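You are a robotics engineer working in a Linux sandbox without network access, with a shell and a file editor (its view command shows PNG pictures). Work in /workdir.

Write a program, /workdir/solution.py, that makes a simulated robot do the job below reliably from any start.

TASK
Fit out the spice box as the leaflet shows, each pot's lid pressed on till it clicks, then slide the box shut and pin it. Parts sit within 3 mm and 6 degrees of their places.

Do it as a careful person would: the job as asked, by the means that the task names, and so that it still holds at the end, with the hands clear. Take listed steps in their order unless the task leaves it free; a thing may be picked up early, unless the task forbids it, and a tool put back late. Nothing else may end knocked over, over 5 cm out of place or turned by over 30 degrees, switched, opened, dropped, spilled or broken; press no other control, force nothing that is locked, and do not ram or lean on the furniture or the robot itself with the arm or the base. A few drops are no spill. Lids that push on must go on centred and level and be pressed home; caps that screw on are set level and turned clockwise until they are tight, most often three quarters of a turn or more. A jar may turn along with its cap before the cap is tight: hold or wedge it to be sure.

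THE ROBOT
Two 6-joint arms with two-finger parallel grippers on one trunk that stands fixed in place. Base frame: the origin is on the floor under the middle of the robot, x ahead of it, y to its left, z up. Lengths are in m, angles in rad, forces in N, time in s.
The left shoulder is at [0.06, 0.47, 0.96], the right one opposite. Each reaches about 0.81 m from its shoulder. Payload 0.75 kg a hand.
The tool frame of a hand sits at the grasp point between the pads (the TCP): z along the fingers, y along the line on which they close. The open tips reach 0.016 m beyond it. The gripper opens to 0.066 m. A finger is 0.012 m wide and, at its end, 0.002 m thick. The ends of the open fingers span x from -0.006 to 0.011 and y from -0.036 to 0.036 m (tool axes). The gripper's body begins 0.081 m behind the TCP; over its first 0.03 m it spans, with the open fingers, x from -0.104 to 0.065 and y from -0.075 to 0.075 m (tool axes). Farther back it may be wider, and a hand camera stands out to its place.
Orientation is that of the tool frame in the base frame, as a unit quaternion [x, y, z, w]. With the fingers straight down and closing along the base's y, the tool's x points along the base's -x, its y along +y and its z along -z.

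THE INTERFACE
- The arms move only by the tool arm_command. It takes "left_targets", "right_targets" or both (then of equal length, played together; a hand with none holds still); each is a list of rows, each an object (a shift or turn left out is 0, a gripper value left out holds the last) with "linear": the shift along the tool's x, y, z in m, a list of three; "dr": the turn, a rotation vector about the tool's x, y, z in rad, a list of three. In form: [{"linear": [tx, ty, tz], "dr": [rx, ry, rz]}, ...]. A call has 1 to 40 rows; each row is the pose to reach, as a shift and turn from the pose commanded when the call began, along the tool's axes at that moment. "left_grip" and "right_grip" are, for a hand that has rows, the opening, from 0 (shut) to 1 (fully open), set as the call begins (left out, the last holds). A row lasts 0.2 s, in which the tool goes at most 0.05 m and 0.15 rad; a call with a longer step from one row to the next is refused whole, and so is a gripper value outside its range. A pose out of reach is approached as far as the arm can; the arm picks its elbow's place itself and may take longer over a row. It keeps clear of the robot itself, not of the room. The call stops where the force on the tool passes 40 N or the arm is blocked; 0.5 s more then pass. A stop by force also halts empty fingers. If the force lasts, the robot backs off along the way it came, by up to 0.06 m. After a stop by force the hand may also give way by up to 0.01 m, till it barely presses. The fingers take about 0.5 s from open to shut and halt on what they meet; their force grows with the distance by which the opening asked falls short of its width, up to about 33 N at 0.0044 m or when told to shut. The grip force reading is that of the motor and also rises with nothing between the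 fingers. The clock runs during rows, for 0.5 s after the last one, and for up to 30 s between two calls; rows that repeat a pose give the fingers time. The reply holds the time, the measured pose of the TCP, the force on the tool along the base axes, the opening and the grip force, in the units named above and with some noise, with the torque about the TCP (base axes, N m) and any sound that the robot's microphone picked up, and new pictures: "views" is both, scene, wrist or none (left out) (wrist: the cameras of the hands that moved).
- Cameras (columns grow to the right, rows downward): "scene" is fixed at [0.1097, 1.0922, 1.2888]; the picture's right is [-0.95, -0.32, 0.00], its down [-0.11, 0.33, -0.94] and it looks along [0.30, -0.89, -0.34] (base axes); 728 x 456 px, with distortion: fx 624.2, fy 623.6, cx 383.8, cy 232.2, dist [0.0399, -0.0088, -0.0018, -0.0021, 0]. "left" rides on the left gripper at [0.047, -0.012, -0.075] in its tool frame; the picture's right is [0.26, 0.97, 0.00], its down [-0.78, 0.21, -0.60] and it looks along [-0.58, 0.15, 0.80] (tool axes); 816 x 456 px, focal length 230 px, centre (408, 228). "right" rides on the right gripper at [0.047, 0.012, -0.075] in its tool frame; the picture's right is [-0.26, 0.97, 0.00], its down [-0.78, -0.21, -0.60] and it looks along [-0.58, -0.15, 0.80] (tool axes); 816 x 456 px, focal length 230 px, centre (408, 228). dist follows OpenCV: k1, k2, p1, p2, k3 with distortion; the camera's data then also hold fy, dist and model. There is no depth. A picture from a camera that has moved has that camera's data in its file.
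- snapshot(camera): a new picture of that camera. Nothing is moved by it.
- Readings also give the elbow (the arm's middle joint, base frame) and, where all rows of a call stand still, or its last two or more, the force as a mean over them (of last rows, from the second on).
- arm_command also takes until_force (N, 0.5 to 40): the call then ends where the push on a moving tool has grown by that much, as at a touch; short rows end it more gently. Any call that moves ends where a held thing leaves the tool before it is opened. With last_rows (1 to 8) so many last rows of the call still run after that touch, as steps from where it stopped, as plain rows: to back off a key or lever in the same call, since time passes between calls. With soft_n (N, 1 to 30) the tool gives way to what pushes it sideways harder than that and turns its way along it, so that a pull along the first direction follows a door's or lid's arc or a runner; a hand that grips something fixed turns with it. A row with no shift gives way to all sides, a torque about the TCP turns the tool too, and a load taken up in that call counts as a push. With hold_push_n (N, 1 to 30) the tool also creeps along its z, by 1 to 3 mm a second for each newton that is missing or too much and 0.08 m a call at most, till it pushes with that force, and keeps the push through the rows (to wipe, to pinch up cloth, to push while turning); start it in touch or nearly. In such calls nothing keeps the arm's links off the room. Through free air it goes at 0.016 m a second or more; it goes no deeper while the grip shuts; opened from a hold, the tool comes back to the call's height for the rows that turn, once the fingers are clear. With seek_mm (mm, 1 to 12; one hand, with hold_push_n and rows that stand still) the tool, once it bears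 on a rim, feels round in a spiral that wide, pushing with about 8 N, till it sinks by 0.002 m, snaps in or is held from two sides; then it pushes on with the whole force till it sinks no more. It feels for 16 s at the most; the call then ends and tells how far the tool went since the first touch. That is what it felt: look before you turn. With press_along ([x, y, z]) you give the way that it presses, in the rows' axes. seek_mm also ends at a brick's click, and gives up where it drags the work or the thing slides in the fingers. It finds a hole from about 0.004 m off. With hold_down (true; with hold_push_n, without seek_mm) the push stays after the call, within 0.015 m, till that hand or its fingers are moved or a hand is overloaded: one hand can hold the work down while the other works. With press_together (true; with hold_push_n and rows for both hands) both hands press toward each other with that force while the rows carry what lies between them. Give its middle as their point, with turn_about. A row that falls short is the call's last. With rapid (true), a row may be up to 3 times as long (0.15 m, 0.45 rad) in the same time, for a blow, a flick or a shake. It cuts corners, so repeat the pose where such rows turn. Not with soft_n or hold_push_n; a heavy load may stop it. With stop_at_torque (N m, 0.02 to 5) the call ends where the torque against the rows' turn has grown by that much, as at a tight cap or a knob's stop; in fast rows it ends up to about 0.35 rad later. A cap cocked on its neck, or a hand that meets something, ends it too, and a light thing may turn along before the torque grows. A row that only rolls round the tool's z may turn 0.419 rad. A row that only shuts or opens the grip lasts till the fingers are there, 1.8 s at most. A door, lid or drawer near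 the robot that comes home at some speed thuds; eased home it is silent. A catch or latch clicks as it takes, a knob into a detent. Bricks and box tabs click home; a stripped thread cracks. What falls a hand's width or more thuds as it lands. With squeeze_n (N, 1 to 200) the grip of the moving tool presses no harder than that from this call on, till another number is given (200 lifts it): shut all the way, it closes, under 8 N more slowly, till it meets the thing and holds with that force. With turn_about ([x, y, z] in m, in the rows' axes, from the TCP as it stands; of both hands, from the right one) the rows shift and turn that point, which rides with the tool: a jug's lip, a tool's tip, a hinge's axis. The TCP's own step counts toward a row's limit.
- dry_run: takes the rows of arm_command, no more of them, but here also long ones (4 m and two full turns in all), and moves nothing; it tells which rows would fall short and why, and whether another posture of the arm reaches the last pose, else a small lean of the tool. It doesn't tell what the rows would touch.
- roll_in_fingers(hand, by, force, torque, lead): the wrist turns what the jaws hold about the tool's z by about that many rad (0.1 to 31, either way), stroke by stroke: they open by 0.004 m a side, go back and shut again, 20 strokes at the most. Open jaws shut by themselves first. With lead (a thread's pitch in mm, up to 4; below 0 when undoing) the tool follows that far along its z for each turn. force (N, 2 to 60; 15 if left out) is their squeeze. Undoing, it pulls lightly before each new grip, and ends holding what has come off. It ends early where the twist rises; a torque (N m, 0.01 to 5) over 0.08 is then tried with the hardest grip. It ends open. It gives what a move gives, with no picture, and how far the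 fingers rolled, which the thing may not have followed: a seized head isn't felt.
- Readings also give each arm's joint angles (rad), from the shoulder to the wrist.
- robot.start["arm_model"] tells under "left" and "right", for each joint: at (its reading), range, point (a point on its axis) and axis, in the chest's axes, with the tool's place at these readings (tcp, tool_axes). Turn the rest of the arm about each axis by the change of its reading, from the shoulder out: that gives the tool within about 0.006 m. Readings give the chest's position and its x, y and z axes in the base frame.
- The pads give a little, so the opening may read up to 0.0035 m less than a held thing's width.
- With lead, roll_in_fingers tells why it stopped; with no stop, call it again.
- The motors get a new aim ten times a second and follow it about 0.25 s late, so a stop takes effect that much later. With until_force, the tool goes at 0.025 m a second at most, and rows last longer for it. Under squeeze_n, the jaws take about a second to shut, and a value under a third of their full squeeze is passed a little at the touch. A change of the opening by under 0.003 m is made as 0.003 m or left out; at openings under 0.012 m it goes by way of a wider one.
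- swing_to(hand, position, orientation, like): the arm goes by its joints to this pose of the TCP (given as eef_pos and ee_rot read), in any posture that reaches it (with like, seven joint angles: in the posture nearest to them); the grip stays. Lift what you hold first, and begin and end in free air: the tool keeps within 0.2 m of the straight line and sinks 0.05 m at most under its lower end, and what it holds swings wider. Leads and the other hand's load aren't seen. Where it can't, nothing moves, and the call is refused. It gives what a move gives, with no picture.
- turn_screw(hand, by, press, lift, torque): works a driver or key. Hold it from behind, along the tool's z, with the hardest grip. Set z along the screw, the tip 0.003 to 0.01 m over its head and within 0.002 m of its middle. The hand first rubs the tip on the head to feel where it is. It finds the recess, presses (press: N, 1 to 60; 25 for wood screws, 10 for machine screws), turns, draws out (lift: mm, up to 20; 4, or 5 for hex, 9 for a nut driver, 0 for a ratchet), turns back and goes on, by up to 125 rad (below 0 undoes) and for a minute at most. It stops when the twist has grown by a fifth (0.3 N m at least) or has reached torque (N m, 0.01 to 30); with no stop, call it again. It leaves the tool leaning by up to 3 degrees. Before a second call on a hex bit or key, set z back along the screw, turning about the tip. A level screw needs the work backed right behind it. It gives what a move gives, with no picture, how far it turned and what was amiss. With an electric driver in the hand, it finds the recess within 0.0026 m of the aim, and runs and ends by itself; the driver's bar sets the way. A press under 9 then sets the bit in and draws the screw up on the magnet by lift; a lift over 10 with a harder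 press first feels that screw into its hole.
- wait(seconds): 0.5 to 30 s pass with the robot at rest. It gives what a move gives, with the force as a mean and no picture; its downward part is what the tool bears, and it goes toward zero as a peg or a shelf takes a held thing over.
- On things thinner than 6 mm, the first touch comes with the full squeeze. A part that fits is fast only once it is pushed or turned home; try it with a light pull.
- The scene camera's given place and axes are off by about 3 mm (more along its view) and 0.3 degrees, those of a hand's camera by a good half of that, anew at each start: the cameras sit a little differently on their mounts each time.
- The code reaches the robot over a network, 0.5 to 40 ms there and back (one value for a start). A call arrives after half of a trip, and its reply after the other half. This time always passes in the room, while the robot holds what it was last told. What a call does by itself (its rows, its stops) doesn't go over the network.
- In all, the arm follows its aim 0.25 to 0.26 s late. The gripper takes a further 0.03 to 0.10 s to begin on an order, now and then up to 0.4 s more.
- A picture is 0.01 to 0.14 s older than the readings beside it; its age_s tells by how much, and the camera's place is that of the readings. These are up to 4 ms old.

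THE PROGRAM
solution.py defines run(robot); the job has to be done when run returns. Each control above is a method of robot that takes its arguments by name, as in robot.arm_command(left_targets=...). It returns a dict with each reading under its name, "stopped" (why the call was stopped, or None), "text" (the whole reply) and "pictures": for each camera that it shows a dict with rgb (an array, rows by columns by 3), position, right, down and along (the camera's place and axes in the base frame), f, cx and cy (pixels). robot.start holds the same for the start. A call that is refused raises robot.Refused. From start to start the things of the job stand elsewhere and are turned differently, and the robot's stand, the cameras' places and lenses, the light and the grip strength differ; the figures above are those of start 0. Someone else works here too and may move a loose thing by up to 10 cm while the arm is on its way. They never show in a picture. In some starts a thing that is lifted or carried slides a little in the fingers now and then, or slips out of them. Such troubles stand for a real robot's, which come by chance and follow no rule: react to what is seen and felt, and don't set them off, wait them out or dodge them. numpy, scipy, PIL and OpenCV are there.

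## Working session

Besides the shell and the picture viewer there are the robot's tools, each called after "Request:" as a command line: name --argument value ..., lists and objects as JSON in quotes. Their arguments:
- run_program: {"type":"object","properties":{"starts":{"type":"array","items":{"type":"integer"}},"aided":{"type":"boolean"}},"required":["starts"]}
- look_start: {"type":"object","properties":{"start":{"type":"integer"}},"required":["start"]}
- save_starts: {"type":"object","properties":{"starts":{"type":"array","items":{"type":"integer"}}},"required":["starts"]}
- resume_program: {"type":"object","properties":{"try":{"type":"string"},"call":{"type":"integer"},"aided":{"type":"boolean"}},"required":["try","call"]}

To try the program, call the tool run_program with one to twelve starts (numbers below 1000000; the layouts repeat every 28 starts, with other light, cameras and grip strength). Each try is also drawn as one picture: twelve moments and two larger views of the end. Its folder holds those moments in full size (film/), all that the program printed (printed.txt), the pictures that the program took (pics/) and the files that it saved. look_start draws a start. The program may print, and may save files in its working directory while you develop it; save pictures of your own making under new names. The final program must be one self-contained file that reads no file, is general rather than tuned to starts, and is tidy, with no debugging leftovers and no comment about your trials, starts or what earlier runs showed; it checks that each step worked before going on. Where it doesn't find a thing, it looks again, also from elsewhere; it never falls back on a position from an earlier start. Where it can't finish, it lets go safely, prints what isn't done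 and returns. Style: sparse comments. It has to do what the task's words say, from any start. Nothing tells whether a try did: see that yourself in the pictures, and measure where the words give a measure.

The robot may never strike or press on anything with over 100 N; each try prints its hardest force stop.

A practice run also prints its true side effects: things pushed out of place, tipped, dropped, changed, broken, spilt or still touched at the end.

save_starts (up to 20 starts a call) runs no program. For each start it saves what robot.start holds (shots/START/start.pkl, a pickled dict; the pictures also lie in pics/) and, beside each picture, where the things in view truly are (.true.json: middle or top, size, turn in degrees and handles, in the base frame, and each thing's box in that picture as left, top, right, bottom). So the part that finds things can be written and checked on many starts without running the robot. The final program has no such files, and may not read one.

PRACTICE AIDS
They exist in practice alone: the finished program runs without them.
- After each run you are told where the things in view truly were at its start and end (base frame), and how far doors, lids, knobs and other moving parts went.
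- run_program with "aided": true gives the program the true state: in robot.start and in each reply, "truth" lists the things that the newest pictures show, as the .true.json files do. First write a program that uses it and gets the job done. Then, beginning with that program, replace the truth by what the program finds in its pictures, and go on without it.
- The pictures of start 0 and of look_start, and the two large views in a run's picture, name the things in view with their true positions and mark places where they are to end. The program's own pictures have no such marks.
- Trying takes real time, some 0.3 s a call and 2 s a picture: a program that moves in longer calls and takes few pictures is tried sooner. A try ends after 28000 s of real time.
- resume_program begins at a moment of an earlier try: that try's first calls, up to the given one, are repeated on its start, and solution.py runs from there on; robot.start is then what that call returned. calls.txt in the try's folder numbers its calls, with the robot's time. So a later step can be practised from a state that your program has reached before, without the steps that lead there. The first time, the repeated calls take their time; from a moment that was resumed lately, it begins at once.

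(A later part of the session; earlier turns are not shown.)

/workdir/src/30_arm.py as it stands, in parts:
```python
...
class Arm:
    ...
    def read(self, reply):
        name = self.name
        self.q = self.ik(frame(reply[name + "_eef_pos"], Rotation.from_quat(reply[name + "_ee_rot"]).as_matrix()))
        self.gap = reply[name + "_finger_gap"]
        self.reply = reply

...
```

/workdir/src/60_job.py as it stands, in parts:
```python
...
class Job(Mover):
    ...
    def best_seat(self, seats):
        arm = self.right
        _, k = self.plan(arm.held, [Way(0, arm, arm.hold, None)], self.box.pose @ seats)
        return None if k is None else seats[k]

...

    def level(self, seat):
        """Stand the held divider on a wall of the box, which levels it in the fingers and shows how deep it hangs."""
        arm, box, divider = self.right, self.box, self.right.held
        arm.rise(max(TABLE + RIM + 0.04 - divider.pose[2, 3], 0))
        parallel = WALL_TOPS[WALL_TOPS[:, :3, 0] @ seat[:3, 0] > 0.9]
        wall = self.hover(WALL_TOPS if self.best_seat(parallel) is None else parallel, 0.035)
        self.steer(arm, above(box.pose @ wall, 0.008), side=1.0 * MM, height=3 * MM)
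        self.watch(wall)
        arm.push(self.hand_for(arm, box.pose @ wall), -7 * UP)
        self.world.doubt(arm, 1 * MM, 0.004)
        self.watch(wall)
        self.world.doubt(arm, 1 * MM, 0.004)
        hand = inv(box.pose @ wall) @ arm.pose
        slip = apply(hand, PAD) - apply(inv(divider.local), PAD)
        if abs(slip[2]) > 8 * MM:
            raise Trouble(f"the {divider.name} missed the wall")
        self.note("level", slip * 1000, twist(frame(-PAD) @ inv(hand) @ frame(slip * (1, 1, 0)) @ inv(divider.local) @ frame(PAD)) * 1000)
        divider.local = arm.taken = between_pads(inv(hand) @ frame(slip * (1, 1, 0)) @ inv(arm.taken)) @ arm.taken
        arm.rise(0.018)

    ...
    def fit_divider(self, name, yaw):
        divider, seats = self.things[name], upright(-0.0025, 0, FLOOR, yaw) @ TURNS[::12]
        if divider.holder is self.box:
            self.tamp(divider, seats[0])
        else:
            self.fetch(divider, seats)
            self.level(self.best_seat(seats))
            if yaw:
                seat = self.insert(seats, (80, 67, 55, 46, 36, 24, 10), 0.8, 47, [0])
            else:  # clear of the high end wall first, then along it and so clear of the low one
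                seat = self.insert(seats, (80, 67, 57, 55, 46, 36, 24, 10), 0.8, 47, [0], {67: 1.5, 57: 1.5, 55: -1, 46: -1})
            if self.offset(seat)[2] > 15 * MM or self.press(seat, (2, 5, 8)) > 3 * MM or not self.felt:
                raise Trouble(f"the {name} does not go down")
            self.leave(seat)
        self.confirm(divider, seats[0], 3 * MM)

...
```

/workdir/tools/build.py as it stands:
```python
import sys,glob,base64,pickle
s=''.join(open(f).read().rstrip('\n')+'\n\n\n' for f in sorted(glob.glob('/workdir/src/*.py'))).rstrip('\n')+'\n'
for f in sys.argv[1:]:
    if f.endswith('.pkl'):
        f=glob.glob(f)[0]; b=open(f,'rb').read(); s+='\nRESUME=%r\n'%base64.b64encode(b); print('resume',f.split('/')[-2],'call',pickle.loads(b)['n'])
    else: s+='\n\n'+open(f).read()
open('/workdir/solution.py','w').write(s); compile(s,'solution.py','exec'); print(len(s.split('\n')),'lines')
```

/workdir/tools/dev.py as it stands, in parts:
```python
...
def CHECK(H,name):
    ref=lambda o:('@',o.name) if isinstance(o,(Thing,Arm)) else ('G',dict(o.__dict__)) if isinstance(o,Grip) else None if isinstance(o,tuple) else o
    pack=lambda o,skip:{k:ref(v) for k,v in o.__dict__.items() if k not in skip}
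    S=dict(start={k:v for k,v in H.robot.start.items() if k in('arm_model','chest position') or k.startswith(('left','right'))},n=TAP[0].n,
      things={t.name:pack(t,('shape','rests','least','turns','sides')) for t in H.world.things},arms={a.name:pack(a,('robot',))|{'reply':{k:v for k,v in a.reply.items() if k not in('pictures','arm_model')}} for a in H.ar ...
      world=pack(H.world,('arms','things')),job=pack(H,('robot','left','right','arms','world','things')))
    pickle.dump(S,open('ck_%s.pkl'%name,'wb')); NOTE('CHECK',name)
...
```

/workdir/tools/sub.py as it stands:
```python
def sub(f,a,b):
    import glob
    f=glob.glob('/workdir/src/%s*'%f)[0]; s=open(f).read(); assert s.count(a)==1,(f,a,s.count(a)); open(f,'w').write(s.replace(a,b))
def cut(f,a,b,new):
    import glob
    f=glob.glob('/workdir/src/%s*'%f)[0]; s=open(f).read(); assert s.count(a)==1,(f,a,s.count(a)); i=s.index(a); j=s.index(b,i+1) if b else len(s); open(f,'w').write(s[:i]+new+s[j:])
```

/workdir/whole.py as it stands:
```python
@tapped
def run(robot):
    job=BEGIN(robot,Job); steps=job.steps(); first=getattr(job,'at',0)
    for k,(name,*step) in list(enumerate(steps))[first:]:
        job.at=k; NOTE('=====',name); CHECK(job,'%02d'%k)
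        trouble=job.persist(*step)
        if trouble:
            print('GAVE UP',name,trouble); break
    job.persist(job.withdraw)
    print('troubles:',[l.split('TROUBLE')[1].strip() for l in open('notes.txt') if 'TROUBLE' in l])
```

```bash
cd /workdir; cat > /tmp/e3.py <<'E'
exec(open('/workdir/tools/sub.py').read())
sub('60','    def level(self, seat):','    def level(self, seats):')
sub('60','''        parallel = WALL_TOPS[WALL_TOPS[:, :3, 0] @ seat[:3, 0] > 0.9]
''','''        seat = self.best_seat(seats)
        parallel = WALL_TOPS if seat is None else WALL_TOPS[WALL_TOPS[:, :3, 0] @ seat[:3, 0] > 0.9]
''')
sub('60','self.level(self.best_seat(seats))','self.level(seats)')
E
python3 /tmp/e3.py; python3 tools/build.py tools/dev.py whole.py; cp -r src /tmp/src_bak_020
```

```text
1890 lines
```

Request:
run_program --starts '[124,125,126,127,128,129]'

```text
start 124: the program ran to its end; ended at 1357 s after 738 calls; force stops 0; side effects: none; picture: runs/020_start124/film.png
truly, at the start (base frame, m): spice box middle [0.463, -0.236, 0.774], turned 105.0 degrees; slotted divider middle [0.585, -0.35, 0.765], turned -90.0 degrees; slotted divider middle [0.625, -0.35, 0.765], turned -90.0 degrees; red spice pot middle [0.61, -0.133, 0.756], turned -130.0 degrees; yellow spice pot middle [0.452, 0.096, 0.756], turned -169.0 degrees; green spice pot middle [0.632, 0.191, 0.756], turned 106.0 degrees; blue spice pot middle [0.555, 0.011, 0.756], turned -46.0 degrees; sliding lid middle [0.463, -0.445, 0.749], turned -119.0 degrees; locking pin middle [0.652, -0.376, 0.747], turned 20.0 degrees; red pot lid middle [0.411, -0.084, 0.751], turned -8.0 degrees; yellow pot lid middle [0.518, 0.247, 0.751], turned -91.0 degrees; green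 pot lid middle [0.464, 0.325, 0.751], turned 129.0 degrees; blue pot lid middle [0.381, 0.175, 0.751], turned 33.0 degrees
truly, at the end (base frame, m): spice box middle [0.446, -0.254, 0.774], turned 107.0 degrees; sliding lid middle [0.445, -0.252, 0.806], turned 107.0 degrees; locking pin middle [0.426, -0.19, 0.807], turned 47.0 degrees; blue pot lid middle [0.467, -0.217, 0.783], turned -101.0 degrees
troubles: []

start 125: the program ran to its end; ended at 1344 s after 799 calls; force stops 0; side effects: none; picture: runs/020_start125/film.png
truly, at the start (base frame, m): spice box middle [0.463, -0.116, 0.774], turned -91.0 degrees; slotted divider middle [0.535, -0.35, 0.765], turned -90.0 degrees; slotted divider middle [0.575, -0.35, 0.765], turned -90.0 degrees; red spice pot middle [0.605, -0.099, 0.756], turned 27.0 degrees; yellow spice pot middle [0.582, 0.063, 0.756], turned 1.0 degrees; green spice pot middle [0.392, 0.318, 0.756], turned 141.0 degrees; blue spice pot middle [0.491, 0.259, 0.756], turned 83.0 degrees; sliding lid middle [0.406, -0.393, 0.749], turned 2.0 degrees; locking pin middle [0.369, -0.262, 0.747], turned -171.0 degrees; red pot lid middle [0.483, 0.034, 0.751], turned -29.0 degrees; yellow pot lid middle [0.345, -0.151, 0.751], turned -167.0 degrees; green pot lid middle [0.529, 0.166, 0.751], turned 79.0 degrees; blue pot lid middle [0.389, 0.157, 0.751], turned -14.0 degrees
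truly, at the end (base frame, m): spice box middle [0.414, -0.411, 0.774], turned 93.0 degrees; sliding lid middle [0.414, -0.408, 0.806], turned 93.0 degrees; locking pin middle [0.41, -0.345, 0.807], turned 78.0 degrees; blue pot lid middle [0.445, -0.38, 0.783], turned -147.0 degrees
troubles: ['the pin does not go in']

start 126: the program ran to its end; ended at 871 s after 375 calls; force stops 0; side effects: none; picture: runs/020_start126/film.png
truly, at the start (base frame, m): spice box middle [0.495, -0.107, 0.774], turned 143.0 degrees; slotted divider middle [0.535, -0.3, 0.765], turned -90.0 degrees; slotted divider middle [0.575, -0.3, 0.765], turned -90.0 degrees; red spice pot middle [0.414, 0.206, 0.756], turned 101.0 degrees; yellow spice pot middle [0.332, 0.236, 0.756], turned -149.0 degrees; green spice pot middle [0.646, 0.203, 0.756], turned 11.0 degrees; blue spice pot middle [0.378, 0.075, 0.756], turned 78.0 degrees; sliding lid middle [0.42, -0.417, 0.749], turned -62.0 degrees; locking pin middle [0.412, -0.252, 0.747], turned -9.0 degrees; red pot lid middle [0.52, 0.364, 0.751], turned -80.0 degrees; yellow pot lid middle [0.549, 0.043, 0.751], turned -81.0 degrees; green pot lid middle [0.426, 0.289, 0.751], turned 71.0 degrees; blue pot lid middle [0.549, 0.268, 0.751], turned -58.0 degrees; leaflet middle [0.729, -0.18, 0.873], turned -90.0 degrees
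truly, at the end (base frame, m): spice box middle [0.4, -0.11, 0.774], turned -106.0 degrees; slotted divider middle [0.401, -0.108, 0.765], turned -105.0 degrees; slotted divider middle [0.401, -0.107, 0.765], turned 164.0 degrees; yellow spice pot middle [0.332, 0.236, 0.756], turned -149.0 degrees; green spice pot middle [0.646, 0.203, 0.756], turned 11.0 degrees; blue spice pot middle [0.378, 0.075, 0.756], turned 78.0 degrees; sliding lid middle [0.42, -0.417, 0.749], turned -62.0 degrees; red pot lid middle [0.52, 0.364, 0.751], turned -80.0 degrees; yellow pot lid middle [0.549, 0.043, 0.751], turned -81.0 degrees; green pot lid middle [0.426, 0.289, 0.751], turned 71.0 degrees; blue pot lid middle [0.549, 0.268, 0.751], turned -58.0 degrees
GAVE UP set in the red pot the red pot is nowhere to be seen
troubles: ['the red pot is not in its place', 'the red pot could not be taken', 'the red pot could not be taken', 'the red pot is nowhere to be seen', 'the red pot is nowhere to be seen', 'the red pot is nowhere to be seen', 'the red pot is nowhere to be seen', 'the red pot is nowhere to be seen']

start 127: the program ran to its end; ended at 746 s after 503 calls; force stops 0; side effects: none; picture: runs/020_start127/film.png
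truly, at the start (base frame, m): spice box middle [0.456, -0.117, 0.774], turned -59.0 degrees; slotted divider middle [0.585, -0.3, 0.765], turned -90.0 degrees; slotted divider middle [0.625, -0.3, 0.765], turned -90.0 degrees; red spice pot middle [0.527, 0.07, 0.756], turned -147.0 degrees; yellow spice pot middle [0.68, 0.198, 0.756], turned -41.0 degrees; green spice pot middle [0.591, 0.265, 0.756], turned 16.0 degrees; blue spice pot middle [0.628, -0.08, 0.756], turned 101.0 degrees; sliding lid middle [0.453, -0.397, 0.749], turned -51.0 degrees; locking pin middle [0.488, -0.261, 0.747], turned -164.0 degrees; red pot lid middle [0.411, 0.254, 0.751], turned 164.0 degrees; yellow pot lid middle [0.61, 0.083, 0.751], turned -17.0 degrees; green pot lid middle [0.426, 0.107, 0.751], turned -161.0 degrees; blue pot lid middle [0.645, 0.358, 0.751], turned 159.0 degrees; leaflet middle [0.802, -0.135, 0.873], turned -94.0 degrees
truly, at the end (base frame, m): spice box middle [0.402, -0.397, 0.774], turned 86.0 degrees; slotted divider middle [0.625, -0.317, 0.772], turned -90.0 degrees; red spice pot middle [0.527, 0.07, 0.756], turned -147.0 degrees; yellow spice pot middle [0.68, 0.198, 0.756], turned -41.0 degrees; green spice pot middle [0.591, 0.265, 0.756], turned 16.0 degrees; blue spice pot middle [0.628, -0.08, 0.756], turned 101.0 degrees; sliding lid middle [0.631, -0.487, 0.749], turned -180.0 degrees; red pot lid middle [0.411, 0.254, 0.751], turned 164.0 degrees; yellow pot lid middle [0.61, 0.083, 0.751], turned -17.0 degrees; green pot lid middle [0.426, 0.107, 0.751], turned -161.0 degrees; blue pot lid middle [0.645, 0.358, 0.751], turned 159.0 degrees
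GAVE UP fit the upper divider the upper divider does not go down
troubles: ['the upper divider does not go down', 'the upper divider does not go in', 'the upper divider does not go in', 'the upper divider does not go in', 'the upper divider does not go in', 'the upper divider does not go in', 'the upper divider does not go in', 'the upper divider does not go down']

start 128: the program ran to its end; ended at 1245 s after 727 calls; force stops 0; side effects: none; picture: runs/020_start128/film.png
truly, at the start (base frame, m): spice box middle [0.448, -0.147, 0.774], turned 19.0 degrees; slotted divider middle [0.585, -0.3, 0.765], turned -90.0 degrees; slotted divider middle [0.625, -0.3, 0.765], turned -90.0 degrees; red spice pot middle [0.598, -0.084, 0.756], turned 18.0 degrees; yellow spice pot middle [0.601, 0.109, 0.756], turned -30.0 degrees; green spice pot middle [0.503, 0.37, 0.756], turned 50.0 degrees; blue spice pot middle [0.473, 0.12, 0.756], turned -81.0 degrees; sliding lid middle [0.445, -0.345, 0.749], turned -178.0 degrees; locking pin middle [0.501, -0.437, 0.747], turned 135.0 degrees; red pot lid middle [0.436, 0.033, 0.751], turned -164.0 degrees; yellow pot lid middle [0.527, 0.221, 0.751], turned -79.0 degrees; green pot lid middle [0.523, 0.004, 0.751], turned 90.0 degrees; blue pot lid middle [0.606, 0.34, 0.751], turned 141.0 degrees
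truly, at the end (base frame, m): spice box middle [0.436, -0.223, 0.774], turned 107.0 degrees; slotted divider middle [0.437, -0.225, 0.765], turned -163.0 degrees; sliding lid middle [0.435, -0.22, 0.806], turned 107.0 degrees; locking pin middle [0.416, -0.159, 0.807], turned 76.0 degrees; blue pot lid middle [0.458, -0.185, 0.783], turned 37.0 degrees
troubles: []

start 129: the program ran to its end; ended at 738 s after 497 calls; force stops 0; side effects: none; picture: runs/020_start129/film.png
truly, at the start (base frame, m): spice box middle [0.539, -0.064, 0.774], turned 16.0 degrees; slotted divider middle [0.535, -0.3, 0.765], turned -90.0 degrees; slotted divider middle [0.575, -0.3, 0.765], turned -90.0 degrees; red spice pot middle [0.348, -0.187, 0.756], turned -143.0 degrees; yellow spice pot middle [0.637, 0.212, 0.756], turned 50.0 degrees; green spice pot middle [0.479, 0.108, 0.756], turned 161.0 degrees; blue spice pot middle [0.392, 0.048, 0.756], turned -7.0 degrees; sliding lid middle [0.42, -0.443, 0.749], turned 179.0 degrees; locking pin middle [0.622, -0.391, 0.747], turned 65.0 degrees; red pot lid middle [0.522, 0.309, 0.751], turned -113.0 degrees; yellow pot lid middle [0.497, 0.213, 0.751], turned 48.0 degrees; green pot lid middle [0.429, 0.33, 0.751], turned 1.0 degrees; blue pot lid middle [0.401, 0.249, 0.751], turned 21.0 degrees; leaflet middle [0.746, -0.067, 0.873], turned -91.0 degrees
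truly, at the end (base frame, m): spice box middle [0.45, -0.138, 0.774], turned 135.0 degrees; slotted divider middle [0.452, -0.14, 0.765], turned 135.0 degrees; slotted divider middle [0.575, -0.293, 0.771], turned -90.0 degrees; red spice pot middle [0.348, -0.187, 0.756], turned -143.0 degrees; yellow spice pot middle [0.637, 0.212, 0.756], turned 50.0 degrees; green spice pot middle [0.479, 0.108, 0.756], turned 161.0 degrees; blue spice pot middle [0.392, 0.048, 0.756], turned -7.0 degrees; sliding lid middle [0.42, -0.443, 0.749], turned 179.0 degrees; locking pin middle [0.622, -0.391, 0.747], turned 65.0 degrees; yellow pot lid middle [0.497, 0.213, 0.751], turned 48.0 degrees; green pot lid middle [0.429, 0.33, 0.751], turned 1.0 degrees; blue pot lid middle [0.401, 0.249, 0.751], turned 21.0 degrees
GAVE UP fit the upper divider the upper divider does not go down
troubles: ['the upper divider does not go down', 'the upper divider does not go down', 'the upper divider does not go down', 'the upper divider does not go down', 'the upper divider does not go down', 'the upper divider does not go down', 'the upper divider does not go down', 'the upper divider does not go down']
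```

```bash
cd /workdir; cat > tools/brief.sh <<'E'
# brief.sh RUN FROM TO
awk "/===== $2/,/===== $3/" /workdir/runs/$1/notes.txt | grep -v CHECK | sed -E 's/ +/ /g; s/\[ /[/g; s/ (True|False) \[[^]]*\]$/ \1/' | cut -c1-150
E
bash tools/brief.sh 020_start127 "fit the lower" "xx" | head -95
```

```text
[51 v25] ===== fit the lower divider
[51 v25] relocate sliding lid present inf ('right', np.float64(0.03), 0.0, array([642. , -490. , 3141.6]), 'total 1.47')
[53 v26] take sliding lid True
[56 v27] take sliding lid True
[61 v27] err [0.7 0.2 0.1 2.8 -0.8 0.1]
[62 v27] gap 13.6 [1.2 -0.1 -0.3 3.5 -2.7 -2.4]
[64 v28] feel sliding lid q 0.87 0.87 seen 0.43 gap 13.6 [-0.7 -0.2 1.1 -12.7 -3.7 0.3]
[67 v29] feel sliding lid q 0.83 0.84 seen 0.43 gap 13.6 [-0.6 -0.1 0.9 -9. -3.6 0.7]
[71 v29] relocate box present inf ('right', np.float64(0.07), 0.0, array([444. , -382. , 1570.8]), 'total 1.35')
[74 v30] take box True
[77 v31] take box True
[80 v31] err [0.5 -0.5 0.4 1.7 -3.5 3.6]
[81 v31] gap 8.7 [0.2 -0.9 0. 0. -2.5 0.9]
[83 v32] feel box q 0.79 0.79 seen 0.31 gap 8.8 [0.4 -0.1 -0.1 -18.9 -4.3 0.7]
[86 v33] feel box q 0.81 0.61 seen 0.31 gap 8.8 [0.5 -0.1 -0.2 -25.2 -5.5 -2.7]
[92 v33] fetch lower divider (np.float64(0.84), 0.32)
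[95 v34] take lower divider True
[97 v35] track upper divider q 0.92 seen 0.31 like 0.47 False
[97 v35] take lower divider True
[102 v35] err [0.7 -0.7 -1.1 -1.3 -6.5 -1.2]
[103 v35] gap 2.9 [0.2 -0.6 -1.3 -1.3 -3.6 -1.2]
[105 v36] feel lower divider q 0.81 0.81 seen 0.35 gap 2.9 [0.5 0. 1.1 2.2 1.4 0.1]
[108 v37] feel lower divider q 0.83 0.83 seen 0.35 gap 2.9 [0.5 0.1 1.1 -2.1 2.3 -3.6]
[110 v38] feel lower divider q 0.81 0.81 seen 0.35 gap 2.9 [0.5 0.1 1.1 -3.4 3.1 -4.7]
[110 v38] rel [-0.6 1.1 6.6 6.7 0.9 1.4] True
[112 v39] feel lower divider q 0.86 0.86 seen 0.35 gap 3.1 [0.5 0.2 1.1 -15.7 3.6 0.9]
[112 v39] rel [-1.2 2.2 1.5 15.5 4.8 -4.8] True
[112 v39] level [-1.1 1.8 1.6] [-0. 0. 1.6 15.5 -4.9 -4.7]
[115 v40] feel lower divider q 0.80 0.80 seen 0.35 gap 2.9 [0.5 -0.1 2.6 -5.4 -0.5 -0.2]
[121 v41] feel lower divider q 0.80 0.80 seen 0.35 gap 2.9 [0.6 -0.1 2.6 -4. 0.1 0.4]
[121 v41] rel [-0.2 0.2 66.6 -4.6 0.7 1.5] True
[124 v42] feel lower divider q 0.81 0.81 seen 0.35 gap 2.9 [0.6 -0.1 2.6 -4.4 0.4 0.2]
[124 v42] rel [-0.9 0.2 54.8 0.9 -2.4 0.5] True
[126 v43] feel lower divider q 0.80 0.80 seen 0.35 gap 2.9 [0.6 -0.2 2.6 -3.3 1.3 0.7]
[126 v43] rel [0.5 -1.2 58.2 -5.5 4.3 2.1] True
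[131 v44] feel lower divider q 0.78 0.78 seen 0.35 gap 2.9 [0.6 -0.1 2.6 -3.6 1.8 0.5]
[131 v44] rel [0.6 -0.1 59.2 0.7 2.5 0.3] True
[135 v45] feel lower divider q 0.79 0.79 seen 0.33 gap 2.9 [0.5 -0.2 2.6 -4.1 1.8 0.5]
[135 v45] rel [0.2 -0.3 53. -2.6 -1.9 2.7] True
[137 v46] feel lower divider q 0.82 0.83 seen 0.35 gap 2.9 [0.5 -0.2 2.6 -4.7 1.6 1. ]
[137 v46] rel [0.2 0.7 45.6 5.4 -3.8 1.1] True
[142 v47] feel lower divider q 0.89 0.89 seen 0.35 gap 2.9 [0.6 -0.2 2.6 -4.5 1.7 2. ]
[142 v47] rel [0.1 -0.3 34. -1.7 -3.5 -0.1] True
[145 v48] feel lower divider q 0.85 0.85 seen 0.36 gap 2.9 [0.5 -0.2 2.6 -2.4 2.7 3.9]
[145 v48] rel [-0. 0.2 22.4 -4. 1.9 -3.5] True
[147 v49] feel lower divider q 0.85 0.85 seen 0.36 gap 2.9 [0.5 -0.2 2.6 -3.3 2.9 4.2]
[147 v49] rel [0.2 -0.3 9.1 1.1 2.6 -1.1] True
[148 v49] push 2 [0.2 -0.3 0.5 1.8 -1.3 -1.1]
[149 v49] push 5 [0.2 -0.3 0.6 1.7 1.5 -1.2]
[150 v49] push 8 [0.2 -0.3 0.5 1.7 1.5 -1.2]
[152 v50] feel lower divider q 0.82 0.82 seen 0.36 gap 2.9 [0.5 -0.2 2.6 -6. 4.1 6.4]
[152 v50] rel [0.1 -0.4 -0.4 3.5 2.7 -0.9] True
[155 v51] locate lower divider q 0.89 seen 0.61 like 0.41 [0.2 0.1 0.3 5. 0.4 -4.7]
[155 v51] confirm lower divider True
[155 v51] ===== fit the upper divider
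[156 v51] fetch upper divider (np.float64(1.63), 0.63)
[158 v52] take upper divider True
[163 v53] take upper divider True
[168 v53] err [0.4 0.4 0.1 9.3 -1.8 -3.4]
[169 v53] gap 2.9 [0.6 0.4 0.1 13.5 -3.1 -3.4]
[171 v54] feel upper divider q 0.89 0.89 seen 0.32 gap 2.9 [-0.7 0.1 -0.1 2.1 -8.8 0.4]
[174 v55] feel upper divider q 0.91 0.91 seen 0.32 gap 2.9 [-0.7 0.1 -0.1 -0.4 -9. -2.8]
[177 v56] feel upper divider q 0.92 0.92 seen 0.32 gap 2.9 [-0.7 0.1 -0.1 -1. -9.3 -2.4]
[177 v56] rel [-0. 0.5 7.7 0.6 -2.2 -5.9] True
[179 v57] feel upper divider q 0.89 0.89 seen 0.32 gap 2.9 [-0.7 0.1 -0.1 1.1 -10.9 3.7]
[179 v57] rel [-3. 1. 0.6 0.7 6.7 -9.6] True
[179 v57] level [-2.8 1.2 0.8] [0.1 -0. 0.8 -0.6 -6.7 -9.7]
[182 v58] feel upper divider q 0.81 0.83 seen 0.32 gap 2.9 [-0.8 -0. 0.6 -3.9 -16.3 -1.9]
[187 v59] feel upper divider q 0.83 0.84 seen 0.32 gap 2.9 [-0.8 0. 0.6 -3.8 -15.4 -3.1]
[187 v59] rel [0.4 -0.2 67.1 -1.2 -1. 2.1] True
[191 v60] feel upper divider q 0.85 0.86 seen 0.29 gap 2.9 [-0.8 -0.1 0.6 -5.5 -15.2 0.7]
[191 v60] rel [-0.7 -0.1 53.1 -2.3 0.8 -6.5] True
[196 v61] feel upper divider q 0.85 0.85 seen 0.27 gap 2.9 [-0.8 -0.1 0.6 -5.9 -15. -0. ]
[196 v61] rel [0.1 0.4 43.6 -2.8 -2.6 -3.1] True
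[202 v62] feel upper divider q 0.85 0.85 seen 0.24 gap 2.9 [-0.8 -0.2 0.6 -5.4 -14.9 3.8]
[202 v62] rel [0.4 -0.1 36.2 -3.5 -1.6 4.4] True
[208 v63] feel upper divider q 0.91 0.92 seen 0.16 gap 2.9 [-0.8 -0.1 0.6 -10.8 -14.7 -2.1]
[208 v63] rel [-0.1 -0.5 22.7 4.3 4.6 2.2] True
[210 v64] feel upper divider q 0.86 0.84 seen 0.13 gap 2.9 [-0.9 -0.1 0.7 -8.4 -14.5 -2.5]
[210 v64] rel [-0.5 -0. 8.2 -5. 1.3 0.5] True
[211 v64] push 2 [0.6 -0.2 0.5 4.2 -1.6 -3.3]
[212 v64] push 5 [0.6 -0. 0.6 0.2 -1.7 0.5]
[213 v64] push 8 [0.7 0.1 0.7 -1.9 0.3 2.3]
[215 v65] feel upper divider q 0.89 0.89 seen 0.05 gap 2.9 [-1. -0.2 0.7 0.1 -14.4 1.1]
[215 v65] rel [-0.5 -0.2 -0.7 -3.6 1.3 1.6] True
[215 v65] TROUBLE the upper divider does not go down
[219 v66] feel upper divider q 0.91 0.91 seen 0.32 gap 2.9 [-0.8 0. 0.7 -3.7 -13.7 -1.9]
[223 v67] feel upper divider q 0.90 0.91 seen 0.32 gap 2.9 [-0.8 0. 0.7 -2.1 -13.4 -2.4]
[223 v67] rel [-0.2 1.1 7.8 -1.7 1.9 3.8] True
[225 v68] feel upper divider q 0.87 0.87 seen 0.32 gap 2.9 [-0.8 -0. 0.7 -0.8 -15.4 0.6]
[225 v68] rel [-3.7 1.3 -0.4 -1.5 11.8 -1.4] True
[225 v68] level [-3.3 1.4 -0.1] [-0. -0. -0.1 -1.7 -11.8 -1.2]
[228 v69] feel upper divider q 0.69 0.68 seen 0.32 gap 2.9 [-1. 0. 0.6 -7.2 -26.9 -9.1]
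[234 v70] feel upper divider q 0.68 0.69 seen 0.32 gap 2.9 [-1.7 0. 0.6 -8.8 -26.1 -11.2]
[234 v70] rel [0.9 -0. 67.7 1.6 2.7 0.2] True
```

```bash
cd /workdir; bash tools/brief.sh 020_start129 "fit the upper" "xx" | head -75; grep -h "level" runs/020*/notes.txt | sed -E 's/ +/ /g' | head -40
```

```text
[129 v45] ===== fit the upper divider
[130 v45] fetch upper divider (np.float64(0.84), 0.48)
[132 v46] track pin q 0.69 seen 1.00 like 0.85 False
[132 v46] take upper divider True
[134 v47] take upper divider True
[136 v47] err [-0.2 0.6 0.7 5.2 1.9 -1.2]
[137 v47] gap 2.7 [0.2 0.4 0.8 6.8 -2.2 -1.1]
[139 v48] feel upper divider q 0.82 0.82 seen 0.32 gap 2.7 [-0.6 0. -0.7 -1.6 -4.7 0.2]
[139 v48] track pin q 0.69 seen 1.00 like 0.81 False
[142 v49] feel upper divider q 0.82 0.82 seen 0.32 gap 2.7 [-0.7 0.2 -0.7 -4.4 -4.3 -2.8]
[144 v50] feel upper divider q 0.85 0.86 seen 0.32 gap 2.7 [-0.7 0.1 -0.7 -5.2 -4. -2.5]
[144 v50] rel [0.2 -0.2 9. -3.3 -2.7 -0.2] True
[146 v51] feel upper divider q 0.85 0.85 seen 0.32 gap 2.7 [-0.7 0.2 -0.7 -6.1 -4.1 -2.2]
[146 v51] rel [-1.2 0.5 0.8 -0.4 2.7 -0.4] True
[146 v51] level [-1.2 0.5 0.9] [-0. 0. 0.9 -0.4 -2.7 -0.4]
[149 v52] feel upper divider q 0.80 0.82 seen 0.32 gap 2.7 [-0.6 -0.1 0.1 -9.2 -5.4 -0.9]
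[155 v53] feel upper divider q 0.79 0.81 seen 0.32 gap 2.7 [-0.6 -0.1 0.1 -9.5 -4.5 -0.6]
[155 v53] rel [0.9 1. 64.4 1.9 -1.7 -3.3] True
[161 v54] feel upper divider q 0.79 0.80 seen 0.32 gap 2.7 [-0.6 -0.1 0.1 -9.1 -4. -0.6]
[161 v54] rel [1.2 -0.5 67.3 0.3 -5.5 -4.8] True
[163 v55] feel upper divider q 0.79 0.81 seen 0.32 gap 2.7 [-0.6 -0.1 0.1 -9.2 -3.6 -0.9]
[163 v55] rel [0.1 0.3 67.6 -1.3 0.3 -0. ] True
[167 v56] feel upper divider q 0.76 0.77 seen 0.28 gap 2.7 [-0. 0. 0.1 -6.5 -3.8 5.3]
[167 v56] rel [-2. 0.3 51.5 -3.6 0.3 -3.3] True
[171 v57] feel upper divider q 0.72 0.73 seen 0.32 gap 2.7 [-0.1 0. 0.1 -6.4 -3.8 6.7]
[171 v57] rel [-1.7 -0.2 54.8 0.3 5.4 -1.5] True
[177 v58] feel upper divider q 0.72 0.73 seen 0.32 gap 2.7 [-0.1 0. 0.1 -5.7 -4. 7. ]
[177 v58] rel [-1.1 0. 55.4 -2.5 1.3 3.3] True
[180 v59] feel upper divider q 0.71 0.72 seen 0.28 gap 2.7 [0.3 0.1 0.1 -3.4 -4.2 15.5]
[180 v59] rel [-2.5 -0. 47.4 -3.3 2.7 -7.3] True
[182 v60] feel upper divider q 0.70 0.70 seen 0.31 gap 2.7 [0.3 0.1 0.1 -3.1 -4.3 16.1]
[182 v60] rel [-2.3 -0.2 47.1 -1.8 2.6 -2.5] True
[187 v61] feel upper divider q 0.69 0.70 seen 0.33 gap 2.7 [0.4 0.1 0.1 -2.3 -3.6 15.2]
[187 v61] track box q 0.80 seen 0.55 like 0.98 [0.1 -3.1 0.5 7.5 -0.7 0.8]
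[187 v61] rel [-3.2 -0.1 47.1 -0.9 4.5 -0.8] True
[189 v62] feel upper divider q 0.65 0.65 seen 0.31 gap 2.7 [1. 0.1 0.1 -3.6 -3.7 23.1]
[189 v62] rel [-2.6 -0.2 43.1 0.2 -1.5 -9.1] True
[189 v62] TROUBLE the upper divider does not go down
[193 v63] feel upper divider q 0.66 0.66 seen 0.33 gap 2.7 [0.4 0.2 0.2 0.7 -3.9 20.9]
[196 v64] feel upper divider q 0.70 0.70 seen 0.33 gap 2.7 [0.5 0.1 0.2 -1.5 -4.3 22.3]
[196 v64] rel [-1.1 0.2 7.8 -1.5 4.6 -3.6] True
[198 v65] feel upper divider q 0.74 0.74 seen 0.32 gap 2.7 [-0.1 -0. 0.1 -4.9 -4. 6.1]
[198 v65] rel [2.8 0.5 2.7 1. -11. 11.6] True
[198 v65] level [2.5 0.2 2.4] [0. 0. 2.4 0.9 11. 11.5]
[201 v66] feel upper divider q 0.72 0.74 seen 0.33 gap 2.7 [-0.3 -0.5 2.5 -11. 8.3 4.6]
[207 v67] feel upper divider q 0.71 0.73 seen 0.33 gap 2.7 [-0.2 -0.4 2.5 -11.2 9.4 4.6]
[207 v67] rel [0. -1.2 66.3 -4.6 0.5 -6.3] True
[213 v68] feel upper divider q 0.70 0.72 seen 0.33 gap 2.7 [-0.4 -0.5 2.5 -11.8 8.6 5.4]
[213 v68] rel [-0.6 0.6 66.9 1.7 1.1 3.2] True
[215 v69] feel upper divider q 0.65 0.68 seen 0.32 gap 2.7 [-1.3 -0.4 2.5 -12.1 8.2 3.3]
[215 v69] rel [0.5 0. 55.8 -0.8 -0.2 5.6] True
[220 v70] feel upper divider q 0.68 0.70 seen 0.26 gap 2.7 [0.1 -0.3 2.5 -8.8 8.1 10.9]
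[220 v70] rel [-2.5 -0.4 44.2 -6.1 -0.3 -4.2] True
[222 v71] feel upper divider q 0.64 0.65 seen 0.33 gap 2.7 [0.2 -0.3 2.5 -7. 8.6 12.7]
[222 v71] rel [-2. -0.4 41.7 -6. -3.9 -7. ] True
[222 v71] TROUBLE the upper divider does not go down
[226 v72] feel upper divider q 0.69 0.69 seen 0.33 gap 2.7 [0.2 -0.3 2.5 -7.5 8.1 16.6]
[228 v73] feel upper divider q 0.67 0.67 seen 0.33 gap 2.7 [0.2 -0.3 2.5 -6.3 8.2 15.6]
[228 v73] rel [-0.5 0.7 7.8 0.3 1.6 3.4] True
[230 v74] feel upper divider q 0.71 0.72 seen 0.33 gap 2.7 [-0.1 -0.4 2.5 -9.3 8.1 7.9]
[230 v74] rel [-0.1 2. 0.1 4.2 -0.2 11.5] True
[230 v74] level [-0.1 1.5 0.1] [0. 0. 0.1 4.3 0.3 11.4]
[233 v75] feel upper divider q 0.67 0.64 seen 0.33 gap 2.7 [-0.1 -0.5 2.5 -10.4 8.6 7.3]
[239 v76] feel upper divider q 0.67 0.65 seen 0.33 gap 2.7 [-0.1 -0.5 2.5 -10.6 8.6 6.9]
[239 v76] rel [1. -0.9 65.5 -4.5 -1.5 3.2] True
[243 v77] feel upper divider q 0.72 0.74 seen 0.33 gap 2.7 [-0.1 -0.5 2.5 -11.1 8. 8. ]
[243 v77] rel [-0. 0.5 67.8 -1.7 3.7 0.9] True
[249 v78] feel upper divider q 0.65 0.70 seen 0.33 gap 2.7 [-0.1 -0.5 2.5 -12. 7.9 8. ]
[249 v78] rel [-0.6 -0.3 52.8 -0.5 1.9 -0.7] True
[251 v79] feel upper divider q 0.66 0.68 seen 0.33 gap 2.7 [0.1 -0.4 2.5 -10.5 7.8 10.3]
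[251 v79] rel [0.2 -0.3 47. 1. -0.8 -2.3] True
[256 v80] feel upper divider q 0.62 0.63 seen 0.32 gap 2.7 [-1.2 -0.2 2.5 -4.5 7.6 23. ]
[256 v80] rel [0.4 -0.2 34.4 -3.4 8.8 -14.2] True
[262 v81] feel upper divider q 0.55 0.54 seen 0.20 gap 2.7 [-2.4 -0.1 2.5 -2.4 7.4 28. ]
[262 v81] rel [1.1 -0.5 22. -3.5 -2.7 -6.6] True
[117 v45] level [-0.4 2.5 0.5] [-0. -0. 0.5 7.4 -4.9 -3.1]
[174 v61] level [-1.9 1.1 0.8] [-0. 0. 0.8 -1.7 -4.2 3.9]
[112 v39] level [-0.9 2. 1.2] [-0. -0. 1.2 17. -3.9 -1. ]
[171 v56] level [-1.9 -0.5 0.6] [-0. 0. 0.6 -3.8 -5.4 -4.3]
[85 v35] level [-1.6 1.4 1.5] [-0. 0. 1.5 -1.2 -8.5 -3. ]
[131 v51] level [-1.7 -1.1 0.4] [ 0. 0. 0.4 -13. 5.8 -0.5]
[112 v39] level [-1.1 1.8 1.6] [-0. 0. 1.6 15.5 -4.9 -4.7]
[179 v57] level [-2.8 1.2 0.8] [ 0.1 -0. 0.8 -0.6 -6.7 -9.7]
[225 v68] level [-3.3 1.4 -0.1] [ -0. -0. -0.1 -1.7 -11.8 -1.2]
[274 v79] level [-3.9 5.8 -3.5] [ -0.4 -0.1 -3.5 3.3 -16.3 15.5]
[324 v90] level [-4.6 1.3 -4.8] [ -0.4 -0. -4.8 -0.2 -16.4 1.9]
[351 v99] level [-4.4 1.3 -4.8] [ -0.3 -0. -4.7 -1. -18.6 1.3]
[385 v108] level [-4. 0.6 -3.8] [ -0.2 -0. -3.8 -1.4 -14.7 -4.2]
[413 v117] level [-4.3 1. -4.7] [ -0.2 -0. -4.7 -0.4 -20.6 -0.1]
[448 v127] level [-3.4 -0.4 -4.5] [ -0.1 -0. -4.5 -1.8 -20.3 -4.4]
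[108 v41] level [-0.7 2.5 1.6] [ 0. -0. 1.6 12.9 -1.6 1.8]
[169 v59] level [-3.1 0.1 -0.2] [ 0. -0. -0.2 -3.2 -2.5 0.6]
[92 v35] level [-0.1 -2.6 0.9] [-0. 0. 0.9 -3.9 -0.8 -0.4]
[146 v51] level [-1.2 0.5 0.9] [-0. 0. 0.9 -0.4 -2.7 -0.4]
[198 v65] level [2.5 0.2 2.4] [ 0. 0. 2.4 0.9 11. 11.5]
[230 v74] level [-0.1 1.5 0.1] [ 0. 0. 0.1 4.3 0.3 11.4]
[278 v86] level [3.3 0.2 5.7] [ 0.1 0. 5.7 0.3 18.1 -4.3]
[322 v98] level [2.2 0.2 1.1] [ 0. 0. 1.1 -2.1 7.3 0.6]
[366 v110] level [-0.5 0.5 -0.9] [-0. -0. -0.9 -2.3 0.6 3.1]
[406 v121] level [1.5 0.7 0.5] [ 0. 0. 0.5 -4. 0.6 10. ]
[441 v132] level [ 0.1 0.1 -0.8] [-0. -0. -0.8 -2.6 -1.5 2. ]
```

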